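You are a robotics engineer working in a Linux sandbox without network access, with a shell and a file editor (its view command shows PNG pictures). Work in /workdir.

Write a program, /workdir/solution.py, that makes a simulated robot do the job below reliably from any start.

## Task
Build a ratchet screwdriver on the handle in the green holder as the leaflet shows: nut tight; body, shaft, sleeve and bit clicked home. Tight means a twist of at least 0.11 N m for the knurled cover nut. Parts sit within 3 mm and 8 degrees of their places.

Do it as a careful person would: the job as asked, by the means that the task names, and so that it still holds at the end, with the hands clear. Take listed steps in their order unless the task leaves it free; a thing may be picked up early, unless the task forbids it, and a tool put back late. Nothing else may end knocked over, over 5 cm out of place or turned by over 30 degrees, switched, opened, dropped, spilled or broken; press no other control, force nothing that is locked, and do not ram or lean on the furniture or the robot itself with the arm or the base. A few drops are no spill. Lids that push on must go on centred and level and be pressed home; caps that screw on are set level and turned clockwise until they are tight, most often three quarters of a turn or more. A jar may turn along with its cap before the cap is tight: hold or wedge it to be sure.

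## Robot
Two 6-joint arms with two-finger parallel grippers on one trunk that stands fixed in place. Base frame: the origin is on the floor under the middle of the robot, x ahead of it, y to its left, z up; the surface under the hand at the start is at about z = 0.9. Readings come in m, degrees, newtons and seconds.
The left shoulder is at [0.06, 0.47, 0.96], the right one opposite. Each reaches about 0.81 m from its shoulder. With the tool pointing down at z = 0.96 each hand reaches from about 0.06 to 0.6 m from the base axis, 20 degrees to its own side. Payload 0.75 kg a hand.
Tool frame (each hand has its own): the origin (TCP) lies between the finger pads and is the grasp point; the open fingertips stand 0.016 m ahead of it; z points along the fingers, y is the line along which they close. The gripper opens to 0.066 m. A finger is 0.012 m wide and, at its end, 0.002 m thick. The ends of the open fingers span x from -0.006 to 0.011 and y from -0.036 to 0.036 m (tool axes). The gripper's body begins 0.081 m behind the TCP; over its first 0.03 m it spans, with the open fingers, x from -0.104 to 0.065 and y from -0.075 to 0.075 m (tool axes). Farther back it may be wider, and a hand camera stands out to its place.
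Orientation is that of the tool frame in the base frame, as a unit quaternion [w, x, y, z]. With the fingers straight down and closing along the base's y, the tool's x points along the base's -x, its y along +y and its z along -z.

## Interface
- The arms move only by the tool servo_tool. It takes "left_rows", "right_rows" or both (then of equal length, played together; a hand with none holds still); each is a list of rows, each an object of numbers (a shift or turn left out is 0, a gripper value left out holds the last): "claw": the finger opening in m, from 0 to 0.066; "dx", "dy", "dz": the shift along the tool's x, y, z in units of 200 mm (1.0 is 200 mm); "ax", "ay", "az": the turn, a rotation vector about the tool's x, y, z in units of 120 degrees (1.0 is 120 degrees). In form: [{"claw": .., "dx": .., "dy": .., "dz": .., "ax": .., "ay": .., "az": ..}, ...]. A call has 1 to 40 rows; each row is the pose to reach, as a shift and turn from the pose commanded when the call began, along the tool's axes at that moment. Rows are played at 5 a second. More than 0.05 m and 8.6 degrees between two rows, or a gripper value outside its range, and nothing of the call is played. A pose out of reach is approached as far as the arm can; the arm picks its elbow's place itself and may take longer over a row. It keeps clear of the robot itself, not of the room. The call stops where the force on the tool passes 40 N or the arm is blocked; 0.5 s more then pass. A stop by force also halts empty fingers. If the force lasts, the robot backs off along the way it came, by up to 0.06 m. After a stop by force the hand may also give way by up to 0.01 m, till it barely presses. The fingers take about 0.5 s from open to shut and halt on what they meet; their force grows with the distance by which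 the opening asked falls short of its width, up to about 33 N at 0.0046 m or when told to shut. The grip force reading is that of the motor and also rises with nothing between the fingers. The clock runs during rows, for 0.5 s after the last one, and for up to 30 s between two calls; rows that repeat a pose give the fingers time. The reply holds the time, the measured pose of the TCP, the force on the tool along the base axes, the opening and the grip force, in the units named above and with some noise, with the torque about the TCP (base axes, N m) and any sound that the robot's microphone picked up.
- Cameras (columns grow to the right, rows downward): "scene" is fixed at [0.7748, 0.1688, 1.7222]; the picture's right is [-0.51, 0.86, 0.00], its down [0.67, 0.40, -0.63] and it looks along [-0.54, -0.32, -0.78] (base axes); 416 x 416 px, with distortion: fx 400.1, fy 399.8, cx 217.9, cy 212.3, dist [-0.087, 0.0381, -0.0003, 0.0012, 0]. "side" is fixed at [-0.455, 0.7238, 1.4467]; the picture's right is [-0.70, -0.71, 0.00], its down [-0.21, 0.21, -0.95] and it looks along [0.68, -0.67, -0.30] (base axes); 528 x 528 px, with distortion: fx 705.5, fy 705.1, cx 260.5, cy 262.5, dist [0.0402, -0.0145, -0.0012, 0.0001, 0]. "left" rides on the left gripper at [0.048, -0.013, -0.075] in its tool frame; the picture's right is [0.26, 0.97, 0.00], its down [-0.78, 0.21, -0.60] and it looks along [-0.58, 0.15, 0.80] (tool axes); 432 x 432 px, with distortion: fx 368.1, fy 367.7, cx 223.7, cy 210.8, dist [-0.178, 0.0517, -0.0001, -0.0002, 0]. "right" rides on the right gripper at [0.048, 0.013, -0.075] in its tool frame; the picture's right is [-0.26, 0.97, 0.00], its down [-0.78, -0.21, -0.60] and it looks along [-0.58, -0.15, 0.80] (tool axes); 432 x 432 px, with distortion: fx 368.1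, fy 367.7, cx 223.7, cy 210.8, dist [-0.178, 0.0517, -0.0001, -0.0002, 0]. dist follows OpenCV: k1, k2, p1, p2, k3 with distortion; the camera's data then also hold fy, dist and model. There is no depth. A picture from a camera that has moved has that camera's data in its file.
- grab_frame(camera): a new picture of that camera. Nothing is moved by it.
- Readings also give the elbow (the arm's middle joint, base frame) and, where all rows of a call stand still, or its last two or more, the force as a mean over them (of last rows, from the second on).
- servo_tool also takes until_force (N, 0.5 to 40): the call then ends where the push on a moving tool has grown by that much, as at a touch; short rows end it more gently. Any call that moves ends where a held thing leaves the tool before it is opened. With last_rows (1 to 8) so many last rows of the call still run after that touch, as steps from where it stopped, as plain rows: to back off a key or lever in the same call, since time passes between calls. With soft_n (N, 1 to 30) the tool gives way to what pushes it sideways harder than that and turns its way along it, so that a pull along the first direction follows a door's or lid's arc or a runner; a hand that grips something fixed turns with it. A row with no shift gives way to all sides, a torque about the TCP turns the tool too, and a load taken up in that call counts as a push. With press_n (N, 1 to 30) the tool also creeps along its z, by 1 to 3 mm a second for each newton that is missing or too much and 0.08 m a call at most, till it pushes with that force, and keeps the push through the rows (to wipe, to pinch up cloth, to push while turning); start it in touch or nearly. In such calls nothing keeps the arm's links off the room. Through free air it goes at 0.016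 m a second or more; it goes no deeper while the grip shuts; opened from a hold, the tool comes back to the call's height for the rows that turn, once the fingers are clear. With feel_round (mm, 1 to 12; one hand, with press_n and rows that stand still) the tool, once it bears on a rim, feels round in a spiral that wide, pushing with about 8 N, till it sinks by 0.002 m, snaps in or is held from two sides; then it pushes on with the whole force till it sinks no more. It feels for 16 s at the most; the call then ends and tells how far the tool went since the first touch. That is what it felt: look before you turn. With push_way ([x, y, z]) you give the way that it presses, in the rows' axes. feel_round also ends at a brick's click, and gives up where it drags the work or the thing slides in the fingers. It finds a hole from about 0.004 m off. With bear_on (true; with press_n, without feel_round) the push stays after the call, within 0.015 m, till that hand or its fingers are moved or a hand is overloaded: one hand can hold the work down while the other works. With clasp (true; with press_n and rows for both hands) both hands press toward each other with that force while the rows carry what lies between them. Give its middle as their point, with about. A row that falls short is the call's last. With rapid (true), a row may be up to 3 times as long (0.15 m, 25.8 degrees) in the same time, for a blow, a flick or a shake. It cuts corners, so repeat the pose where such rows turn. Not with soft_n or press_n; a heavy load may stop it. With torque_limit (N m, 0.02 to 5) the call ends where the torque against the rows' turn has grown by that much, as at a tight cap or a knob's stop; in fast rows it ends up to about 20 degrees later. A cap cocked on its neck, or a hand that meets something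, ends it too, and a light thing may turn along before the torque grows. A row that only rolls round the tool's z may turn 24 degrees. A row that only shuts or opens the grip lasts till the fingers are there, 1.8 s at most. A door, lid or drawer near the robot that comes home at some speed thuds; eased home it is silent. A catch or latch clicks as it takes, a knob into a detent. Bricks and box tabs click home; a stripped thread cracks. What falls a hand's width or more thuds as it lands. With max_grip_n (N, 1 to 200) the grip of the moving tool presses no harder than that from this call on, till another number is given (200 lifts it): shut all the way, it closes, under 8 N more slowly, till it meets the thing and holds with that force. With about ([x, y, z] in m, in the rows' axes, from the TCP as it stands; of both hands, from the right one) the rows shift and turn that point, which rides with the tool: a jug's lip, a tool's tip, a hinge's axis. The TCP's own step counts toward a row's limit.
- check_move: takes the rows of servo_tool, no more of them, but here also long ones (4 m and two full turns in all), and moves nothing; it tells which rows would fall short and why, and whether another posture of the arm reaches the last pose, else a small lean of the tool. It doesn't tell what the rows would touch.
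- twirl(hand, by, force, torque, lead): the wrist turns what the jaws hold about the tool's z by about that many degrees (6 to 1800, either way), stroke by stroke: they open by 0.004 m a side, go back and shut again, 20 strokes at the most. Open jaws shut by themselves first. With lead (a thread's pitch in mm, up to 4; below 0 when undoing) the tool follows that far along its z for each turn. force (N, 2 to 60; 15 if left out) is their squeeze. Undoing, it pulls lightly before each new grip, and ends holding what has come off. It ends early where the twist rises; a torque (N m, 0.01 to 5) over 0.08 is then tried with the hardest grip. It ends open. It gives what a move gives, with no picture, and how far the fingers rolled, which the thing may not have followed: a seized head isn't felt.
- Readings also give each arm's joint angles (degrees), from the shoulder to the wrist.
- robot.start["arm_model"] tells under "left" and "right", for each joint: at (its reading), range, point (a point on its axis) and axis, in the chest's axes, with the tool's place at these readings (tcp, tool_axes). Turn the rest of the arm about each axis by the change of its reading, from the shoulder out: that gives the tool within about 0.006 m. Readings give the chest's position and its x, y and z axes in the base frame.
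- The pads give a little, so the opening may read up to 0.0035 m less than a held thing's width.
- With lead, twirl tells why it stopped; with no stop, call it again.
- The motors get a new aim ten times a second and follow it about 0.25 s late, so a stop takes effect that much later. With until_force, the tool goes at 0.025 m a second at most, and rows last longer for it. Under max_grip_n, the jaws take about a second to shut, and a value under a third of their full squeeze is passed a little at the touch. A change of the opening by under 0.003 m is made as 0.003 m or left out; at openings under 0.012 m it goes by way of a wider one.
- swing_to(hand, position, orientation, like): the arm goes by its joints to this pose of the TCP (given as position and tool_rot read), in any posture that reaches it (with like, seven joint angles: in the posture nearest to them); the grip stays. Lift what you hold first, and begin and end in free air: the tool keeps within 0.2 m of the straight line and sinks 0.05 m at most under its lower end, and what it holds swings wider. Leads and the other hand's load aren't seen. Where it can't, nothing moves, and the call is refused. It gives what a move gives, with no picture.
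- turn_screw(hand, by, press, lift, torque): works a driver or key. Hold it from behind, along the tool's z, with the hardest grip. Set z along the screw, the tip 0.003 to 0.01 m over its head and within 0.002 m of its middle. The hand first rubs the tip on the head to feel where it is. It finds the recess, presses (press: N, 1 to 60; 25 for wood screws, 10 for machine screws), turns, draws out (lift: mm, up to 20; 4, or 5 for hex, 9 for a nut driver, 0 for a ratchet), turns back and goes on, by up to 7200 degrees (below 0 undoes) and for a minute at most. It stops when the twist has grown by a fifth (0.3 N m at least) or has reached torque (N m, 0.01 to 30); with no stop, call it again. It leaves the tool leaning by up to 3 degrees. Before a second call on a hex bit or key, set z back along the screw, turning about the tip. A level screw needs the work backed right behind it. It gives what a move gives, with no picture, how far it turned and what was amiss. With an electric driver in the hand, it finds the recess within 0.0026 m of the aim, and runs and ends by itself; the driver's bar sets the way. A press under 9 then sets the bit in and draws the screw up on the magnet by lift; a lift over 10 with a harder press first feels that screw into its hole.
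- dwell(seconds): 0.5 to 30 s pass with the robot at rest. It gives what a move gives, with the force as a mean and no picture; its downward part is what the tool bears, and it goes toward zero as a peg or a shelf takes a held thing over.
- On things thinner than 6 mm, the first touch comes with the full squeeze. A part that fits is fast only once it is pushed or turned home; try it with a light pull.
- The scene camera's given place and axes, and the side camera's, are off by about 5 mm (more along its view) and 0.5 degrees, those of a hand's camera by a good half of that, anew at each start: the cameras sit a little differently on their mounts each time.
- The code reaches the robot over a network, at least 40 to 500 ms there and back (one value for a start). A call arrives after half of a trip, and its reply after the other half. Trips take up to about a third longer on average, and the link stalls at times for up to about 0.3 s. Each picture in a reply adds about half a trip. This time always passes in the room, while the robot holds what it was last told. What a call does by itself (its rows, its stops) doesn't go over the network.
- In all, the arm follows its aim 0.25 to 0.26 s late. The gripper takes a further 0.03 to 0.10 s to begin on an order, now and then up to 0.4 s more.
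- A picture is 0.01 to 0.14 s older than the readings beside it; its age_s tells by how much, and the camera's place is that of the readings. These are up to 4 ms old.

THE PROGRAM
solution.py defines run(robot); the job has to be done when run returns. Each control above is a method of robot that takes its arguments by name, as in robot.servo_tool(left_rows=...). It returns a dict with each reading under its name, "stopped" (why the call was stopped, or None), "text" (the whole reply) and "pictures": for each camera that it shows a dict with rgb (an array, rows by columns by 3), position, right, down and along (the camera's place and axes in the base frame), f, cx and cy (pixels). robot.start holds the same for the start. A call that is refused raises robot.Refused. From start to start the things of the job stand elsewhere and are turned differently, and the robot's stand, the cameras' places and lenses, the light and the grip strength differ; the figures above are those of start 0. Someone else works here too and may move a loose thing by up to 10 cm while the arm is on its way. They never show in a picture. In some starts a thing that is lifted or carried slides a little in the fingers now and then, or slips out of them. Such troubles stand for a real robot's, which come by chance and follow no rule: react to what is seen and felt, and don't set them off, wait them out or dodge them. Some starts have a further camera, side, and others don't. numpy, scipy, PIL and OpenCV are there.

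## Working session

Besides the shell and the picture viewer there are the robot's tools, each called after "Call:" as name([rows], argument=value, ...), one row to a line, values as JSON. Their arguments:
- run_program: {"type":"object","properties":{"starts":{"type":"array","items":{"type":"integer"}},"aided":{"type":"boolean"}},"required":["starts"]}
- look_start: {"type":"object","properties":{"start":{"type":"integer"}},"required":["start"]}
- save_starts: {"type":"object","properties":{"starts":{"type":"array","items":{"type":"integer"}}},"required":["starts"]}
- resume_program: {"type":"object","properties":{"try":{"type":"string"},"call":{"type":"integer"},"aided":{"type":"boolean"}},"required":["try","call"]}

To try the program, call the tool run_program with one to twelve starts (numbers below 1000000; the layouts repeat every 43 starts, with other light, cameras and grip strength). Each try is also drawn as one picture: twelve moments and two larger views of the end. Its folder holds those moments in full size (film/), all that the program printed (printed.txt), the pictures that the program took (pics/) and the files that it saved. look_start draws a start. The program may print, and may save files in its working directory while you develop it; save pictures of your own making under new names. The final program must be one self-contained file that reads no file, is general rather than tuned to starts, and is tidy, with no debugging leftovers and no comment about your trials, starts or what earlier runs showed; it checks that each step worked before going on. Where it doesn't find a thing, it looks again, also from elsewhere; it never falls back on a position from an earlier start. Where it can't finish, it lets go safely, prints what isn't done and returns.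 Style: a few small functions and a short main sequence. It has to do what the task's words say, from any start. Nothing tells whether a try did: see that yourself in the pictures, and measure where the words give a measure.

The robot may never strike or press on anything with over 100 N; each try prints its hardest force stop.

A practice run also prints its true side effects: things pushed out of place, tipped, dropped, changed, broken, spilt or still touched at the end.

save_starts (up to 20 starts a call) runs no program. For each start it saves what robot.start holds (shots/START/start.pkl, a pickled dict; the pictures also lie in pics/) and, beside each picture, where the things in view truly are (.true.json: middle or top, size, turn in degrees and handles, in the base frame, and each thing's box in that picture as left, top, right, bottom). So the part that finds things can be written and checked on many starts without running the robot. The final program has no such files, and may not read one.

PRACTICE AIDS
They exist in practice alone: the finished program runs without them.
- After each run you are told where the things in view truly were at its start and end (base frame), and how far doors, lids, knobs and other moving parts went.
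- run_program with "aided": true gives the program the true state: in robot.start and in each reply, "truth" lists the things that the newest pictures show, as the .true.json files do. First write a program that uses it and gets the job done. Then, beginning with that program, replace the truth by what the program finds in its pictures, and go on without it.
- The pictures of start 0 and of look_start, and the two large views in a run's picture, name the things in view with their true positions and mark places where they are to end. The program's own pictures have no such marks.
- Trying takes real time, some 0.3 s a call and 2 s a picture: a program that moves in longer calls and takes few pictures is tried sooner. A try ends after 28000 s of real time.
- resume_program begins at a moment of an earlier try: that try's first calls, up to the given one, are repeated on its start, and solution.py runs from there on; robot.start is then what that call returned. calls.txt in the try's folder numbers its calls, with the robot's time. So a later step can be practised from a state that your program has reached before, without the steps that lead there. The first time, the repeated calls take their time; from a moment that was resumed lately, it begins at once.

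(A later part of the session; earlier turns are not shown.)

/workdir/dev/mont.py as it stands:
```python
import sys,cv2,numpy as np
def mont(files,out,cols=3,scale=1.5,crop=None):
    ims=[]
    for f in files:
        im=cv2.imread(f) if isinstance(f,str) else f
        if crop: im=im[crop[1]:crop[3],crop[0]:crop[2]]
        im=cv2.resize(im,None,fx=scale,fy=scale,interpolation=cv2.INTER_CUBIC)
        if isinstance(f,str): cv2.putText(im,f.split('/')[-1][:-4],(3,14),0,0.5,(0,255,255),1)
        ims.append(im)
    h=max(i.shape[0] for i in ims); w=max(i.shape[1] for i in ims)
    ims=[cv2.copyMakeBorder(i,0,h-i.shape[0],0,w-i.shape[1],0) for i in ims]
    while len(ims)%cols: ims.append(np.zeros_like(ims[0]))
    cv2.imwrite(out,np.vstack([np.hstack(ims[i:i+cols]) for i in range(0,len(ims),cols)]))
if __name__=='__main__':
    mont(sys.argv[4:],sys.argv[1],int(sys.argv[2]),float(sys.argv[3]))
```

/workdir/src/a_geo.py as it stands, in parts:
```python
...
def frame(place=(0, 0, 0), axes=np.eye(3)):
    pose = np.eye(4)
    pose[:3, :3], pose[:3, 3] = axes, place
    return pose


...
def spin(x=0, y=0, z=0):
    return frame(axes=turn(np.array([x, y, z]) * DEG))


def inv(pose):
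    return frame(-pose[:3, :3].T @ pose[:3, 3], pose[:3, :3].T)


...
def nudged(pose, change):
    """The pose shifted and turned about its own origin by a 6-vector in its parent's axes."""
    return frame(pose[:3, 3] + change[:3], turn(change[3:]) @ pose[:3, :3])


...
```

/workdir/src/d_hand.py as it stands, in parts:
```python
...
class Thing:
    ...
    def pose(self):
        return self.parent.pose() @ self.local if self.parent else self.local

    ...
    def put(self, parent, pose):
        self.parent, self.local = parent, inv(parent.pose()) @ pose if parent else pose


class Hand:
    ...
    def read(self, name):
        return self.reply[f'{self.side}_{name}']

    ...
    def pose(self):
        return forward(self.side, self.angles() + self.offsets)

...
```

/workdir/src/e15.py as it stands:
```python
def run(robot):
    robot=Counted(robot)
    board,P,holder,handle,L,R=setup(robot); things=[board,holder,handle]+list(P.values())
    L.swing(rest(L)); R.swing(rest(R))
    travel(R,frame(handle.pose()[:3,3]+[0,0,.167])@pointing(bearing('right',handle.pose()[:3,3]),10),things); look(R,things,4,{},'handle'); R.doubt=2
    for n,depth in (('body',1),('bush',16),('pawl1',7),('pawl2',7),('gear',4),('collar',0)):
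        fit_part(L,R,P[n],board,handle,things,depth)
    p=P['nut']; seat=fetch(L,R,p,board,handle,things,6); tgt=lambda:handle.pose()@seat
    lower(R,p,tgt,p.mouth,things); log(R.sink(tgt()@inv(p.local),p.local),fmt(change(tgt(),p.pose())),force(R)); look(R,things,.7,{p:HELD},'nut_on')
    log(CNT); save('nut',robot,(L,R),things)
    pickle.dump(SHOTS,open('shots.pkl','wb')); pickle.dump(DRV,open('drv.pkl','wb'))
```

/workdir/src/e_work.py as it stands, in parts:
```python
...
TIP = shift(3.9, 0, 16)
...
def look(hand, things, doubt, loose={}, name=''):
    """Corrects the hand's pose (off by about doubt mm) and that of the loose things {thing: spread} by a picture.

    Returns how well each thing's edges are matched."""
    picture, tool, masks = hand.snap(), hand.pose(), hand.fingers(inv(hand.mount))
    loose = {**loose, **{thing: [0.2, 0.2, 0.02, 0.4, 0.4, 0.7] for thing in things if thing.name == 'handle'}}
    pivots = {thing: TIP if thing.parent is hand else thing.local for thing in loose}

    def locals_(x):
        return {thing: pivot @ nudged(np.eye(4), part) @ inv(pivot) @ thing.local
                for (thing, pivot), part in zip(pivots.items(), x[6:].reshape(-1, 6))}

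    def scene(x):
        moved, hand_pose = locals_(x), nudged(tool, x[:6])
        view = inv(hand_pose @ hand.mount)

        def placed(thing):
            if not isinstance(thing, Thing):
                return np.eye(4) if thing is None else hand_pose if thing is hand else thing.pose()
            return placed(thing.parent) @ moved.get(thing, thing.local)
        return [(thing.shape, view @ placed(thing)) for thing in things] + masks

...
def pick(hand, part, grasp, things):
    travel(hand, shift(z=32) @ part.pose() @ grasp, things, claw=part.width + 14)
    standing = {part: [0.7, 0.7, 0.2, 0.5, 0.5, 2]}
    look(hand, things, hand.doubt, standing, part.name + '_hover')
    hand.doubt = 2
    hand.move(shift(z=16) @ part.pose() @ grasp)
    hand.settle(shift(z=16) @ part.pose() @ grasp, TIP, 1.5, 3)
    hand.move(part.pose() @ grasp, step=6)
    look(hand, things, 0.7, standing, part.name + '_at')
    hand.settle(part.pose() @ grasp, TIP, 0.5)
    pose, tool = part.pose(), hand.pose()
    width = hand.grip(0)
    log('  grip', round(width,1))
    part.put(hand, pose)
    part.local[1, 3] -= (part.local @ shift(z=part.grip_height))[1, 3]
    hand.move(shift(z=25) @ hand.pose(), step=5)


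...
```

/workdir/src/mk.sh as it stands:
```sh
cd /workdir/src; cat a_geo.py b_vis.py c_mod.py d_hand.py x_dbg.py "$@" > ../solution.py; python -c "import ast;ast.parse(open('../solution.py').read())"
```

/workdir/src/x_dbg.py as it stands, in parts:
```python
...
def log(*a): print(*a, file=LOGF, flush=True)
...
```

View /workdir/v/a.png

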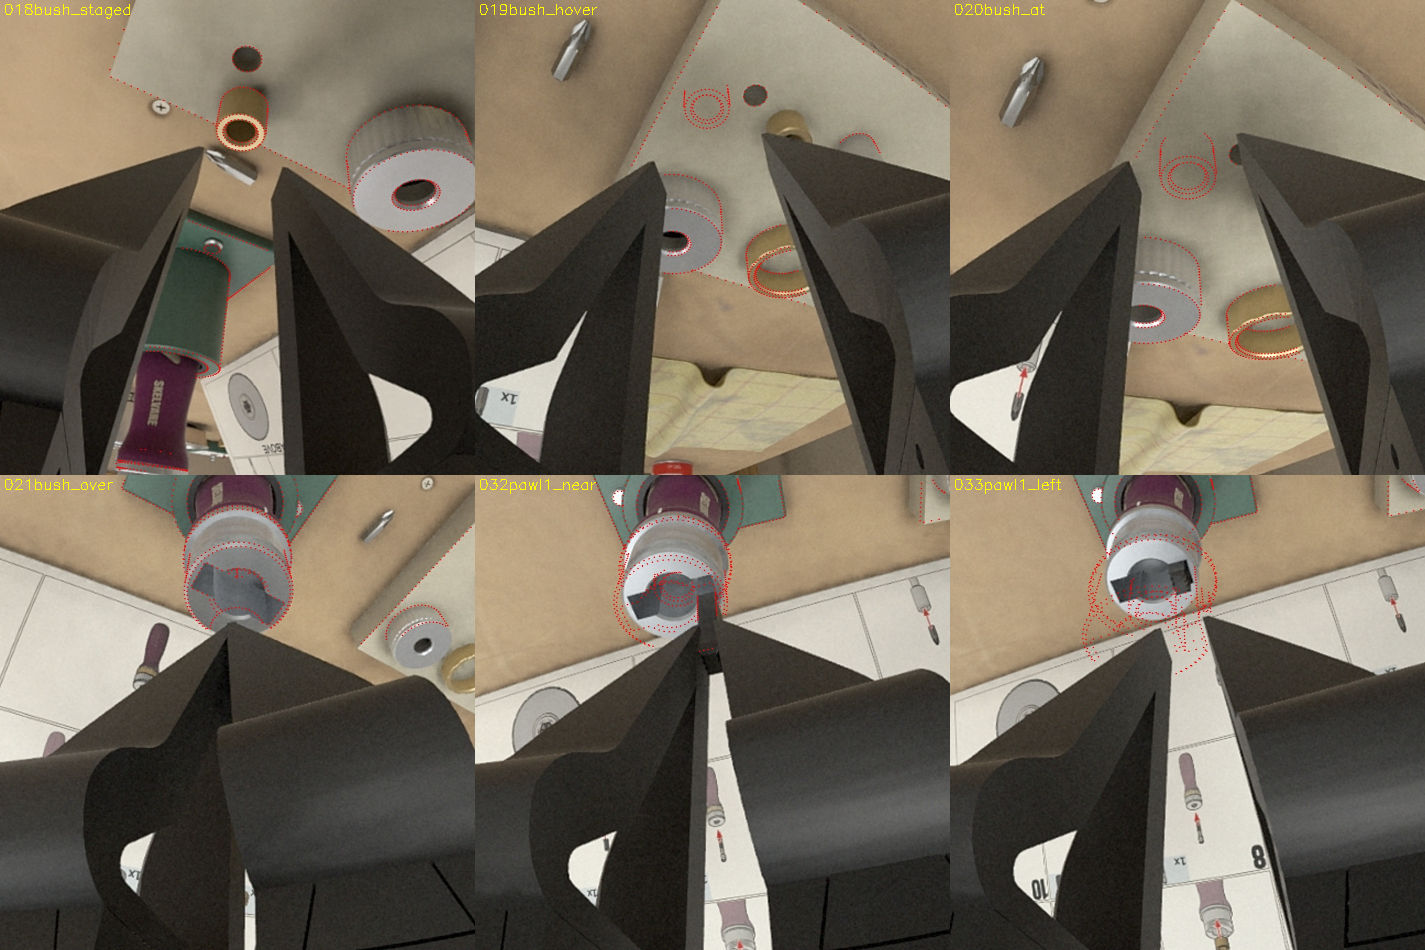

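```bash
cd /workdir/runs/016_start3; python ../../dev/mont.py ../../v/a.png 2 0.8 023*.jpg 031*.jpg; sed -n '135,160p' calls.txt | tr '\n' ';'
```

```text
135 256.2 s servo_tool;136 258.0 s servo_tool;137 259.8 s servo_tool;138 261.6 s servo_tool;139 262.7 s servo_tool;140 265.1 s servo_tool;141 269.7 s servo_tool;142 269.8 s grab_frame;143 271.3 s servo_tool;144 271.4 s grab_frame;145 273.1 s servo_tool;146 274.9 s servo_tool;147 276.7 s servo_tool;148 278.5 s servo_tool;149 280.6 s servo_tool;150 282.8 s servo_tool;151 285.0 s servo_tool;152 287.2 s servo_tool;153 289.6 s servo_tool;154 291.8 s servo_tool;155 292.9 s servo_tool;156 295.1 s servo_tool;157 295.2 s grab_frame;158 299.8 s servo_tool;159 305.3 s servo_tool;160 305.4 s grab_frame;
```

View /workdir/v/a.png

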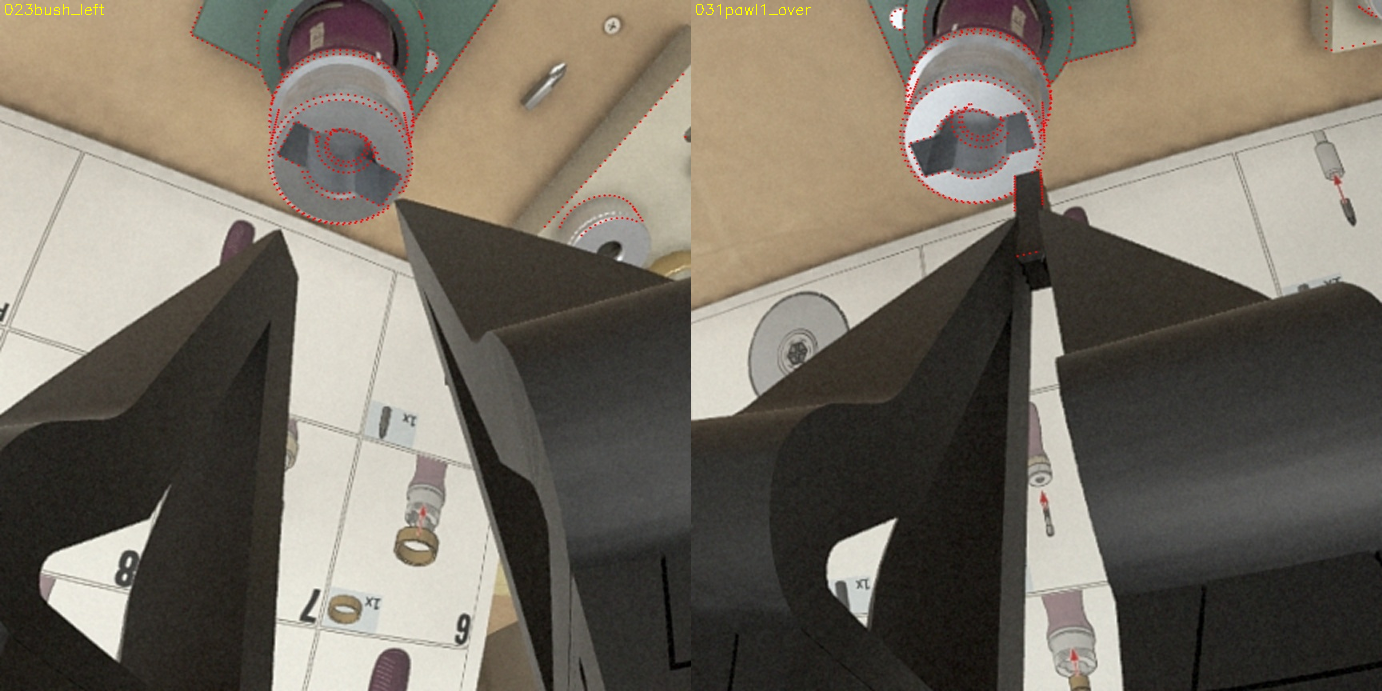

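```bash
cd /workdir/src; python - <<'E'
s=open('e_work.py').read()
i=s.index("    pivots = {thing"); j=s.index("    def scene(x)")
s=s[:i]+'''
    def locals_(x):
        nudges = (nudged(np.eye(4), amounts) for amounts in x[6:].reshape(-1, 6))
        return {thing: TIP @ nudge @ inv(TIP) @ thing.local if thing.parent is hand else thing.local @ nudge
                for thing, nudge in zip(loose, nudges)}

'''+s[j:]
s=s.replace("""    look(hand, things, hand.doubt, standing, part.name + '_hover')
""","""    if look(hand, things, hand.doubt, standing, part.name + '_hover')[part] < .3:
        t=min([t for t in hand.last['truth'] if WORD[part.name.rstrip('12')] in t['name']],key=lambda t:np.linalg.norm(t['centre']-part.pose()[:3,3]))
        log('MOVED',t); part.put(part.parent,frame([*t['centre'][:2],t['foot_top_z'][0]])@spin(z=t['yaw']+90)); return pick(hand,part,grasp,things)
""")
open('e_work.py','w').write(s)
E
sh mk.sh e_work.py e_set.py e15.py
```

```text
(no output)
```

Call:
run_program(starts=[3], aided=true)

```text
start 3: the program crashed; ended at 2536 s after 1985 calls; force stops 0; side effects: none; picture: runs/017_start3/film.png
truly, at the start (base frame, m): small bronze bush middle [0.332, 0.205, 0.931], turned -90.0 degrees; steel pawl middle [0.332, 0.16, 0.929], turned -90.0 degrees; steel pawl middle [0.332, 0.115, 0.929], turned -90.0 degrees; ratchet gear middle [0.392, 0.136, 0.932], turned -90.0 degrees; fluted selector collar middle [0.392, 0.038, 0.932], turned -90.0 degrees; rod magnet middle [0.332, 0.07, 0.928], turned -90.0 degrees; ratchet body middle [0.392, 0.196, 0.927], turned -90.0 degrees; knurled cover nut middle [0.392, -0.02, 0.934], turned -90.0 degrees; screwdriver shaft middle [0.392, 0.086, 0.95], turned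 -90.0 degrees; bit holder sleeve middle [0.332, 0.025, 0.94], turned -90.0 degrees; new cross-head bit middle [0.356, -0.079, 0.903], turned -97.0 degrees; bare screwdriver handle middle [0.373, -0.17, 0.962], turned -90.0 degrees; beige parts board middle [0.362, 0.095, 0.912], turned -90.0 degrees; screwdriver leaflet middle [0.571, -0.199, 1.033], turned -86.0 degrees
truly, at the end (base frame, m): small bronze bush middle [0.332, 0.205, 0.931], turned -90.0 degrees; steel pawl middle [0.332, 0.16, 0.929], turned -90.0 degrees; steel pawl middle [0.332, 0.115, 0.929], turned -90.0 degrees; ratchet gear middle [0.392, 0.135, 0.932], turned -90.0 degrees; fluted selector collar middle [0.392, 0.038, 0.932], turned -90.0 degrees; rod magnet middle [0.332, 0.07, 0.928], turned -90.0 degrees; ratchet body middle [0.348, -0.001, 0.942], turned -18.0 degrees; knurled cover nut middle [0.392, -0.02, 0.934], turned -90.0 degrees; screwdriver shaft middle [0.392, 0.085, 0.95], turned -90.0 degrees; bit holder sleeve middle [0.332, 0.025, 0.94], turned -90.0 degrees; new cross-head bit middle [0.356, -0.079, 0.903], turned -97.0 degrees; beige parts board middle [0.362, 0.095, 0.912], turned -90.0 degrees; bare screwdriver handle middle [0.373, -0.17, 0.962], turned -90.0 degrees; screwdriver leaflet middle [0.571, -0.199, 1.033], turned -86.0 degrees; yellow rag middle [0.68, 0.16, 0.903], its own corners [[0.535, 0.265, 0.902], [0.57, 0.028, 0.904], [0.823, 0.057, 0.901], [0.791, 0.301, 0.903]], 95% lying open
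ted 977 more times]
  File "solution.py", line 644, in pick
    travel(hand, shift(z=32) @ part.pose() @ grasp, things, claw=part.width + 14)
    ~~~~~~^^^^^^^^^^^^^^^^^^^^^^^^^^^^^^^^^^^^^^^^^^^^^^^^^^^^^^^^^^^^^^^^^^^^^^^
  File "solution.py", line 640, in travel
    hand.move(*raised, goal, claw=claw, learn=learn)
    ~~~~~~~~~^^^^^^^^^^^^^^^^^^^^^^^^^^^^^^^^^^^^^^^
  File "solution.py", line 415, in move
    self.drive(way, claw, learn)
    ~~~~~~~~~~^^^^^^^^^^^^^^^^^^
  File "solution.py", line 398, in drive
    self.send([aim for pair in zip([self.aim] + aims, aims) for aim in between(*pair, 48, 8.4)], claw)
    ~~~~~~~~~^^^^^^^^^^^^^^^^^^^^^^^^^^^^^^^^^^^^^^^^^^^^^^^^^^^^^^^^^^^^^^^^^^^^^^^^^^^^^^^^^^^^^^^^^
  File "solution.py", line 514, in _rec
    q0=self.angles(); _send(self,aims,claw,**o)
                      ~~~~~^^^^^^^^^^^^^^^^^^^^
  File "solution.py", line 387, in send
    self.reply = self.robot.servo_tool(**{f'{self.side}_rows': rows}, **options)
                 ~~~~~~~~~~~~~~~~~~~~~^^^^^^^^^^^^^^^^^^^^^^^^^^^^^^^^^^^^^^^^^^
  File "solution.py", line 521, in f
    def f(**a): s.n+=1; return getattr(s.r,k)(**a)
                               ~~~~~~~~~~~~~~^^^^^
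    ~~~~~~~~~^^^^^^^^^^^^^^^^^^^^^^^^^^^^^^^^^^^^^^^^^^^^^^^^^^^^^^^^^^^^^^^^^^^^^^^^^^^^^^^^^^^^
    for chunk in iterable:
                 ^^^^^^^^
    yield from _iterencode_dict(o, _current_indent_level)
    yield from chunks
    yield from chunks
    yield from chunks
    yield _floatstr(value)
          ~~~~~~~~~^^^^^^^
RecursionError: maximum recursion depth exceeded
```

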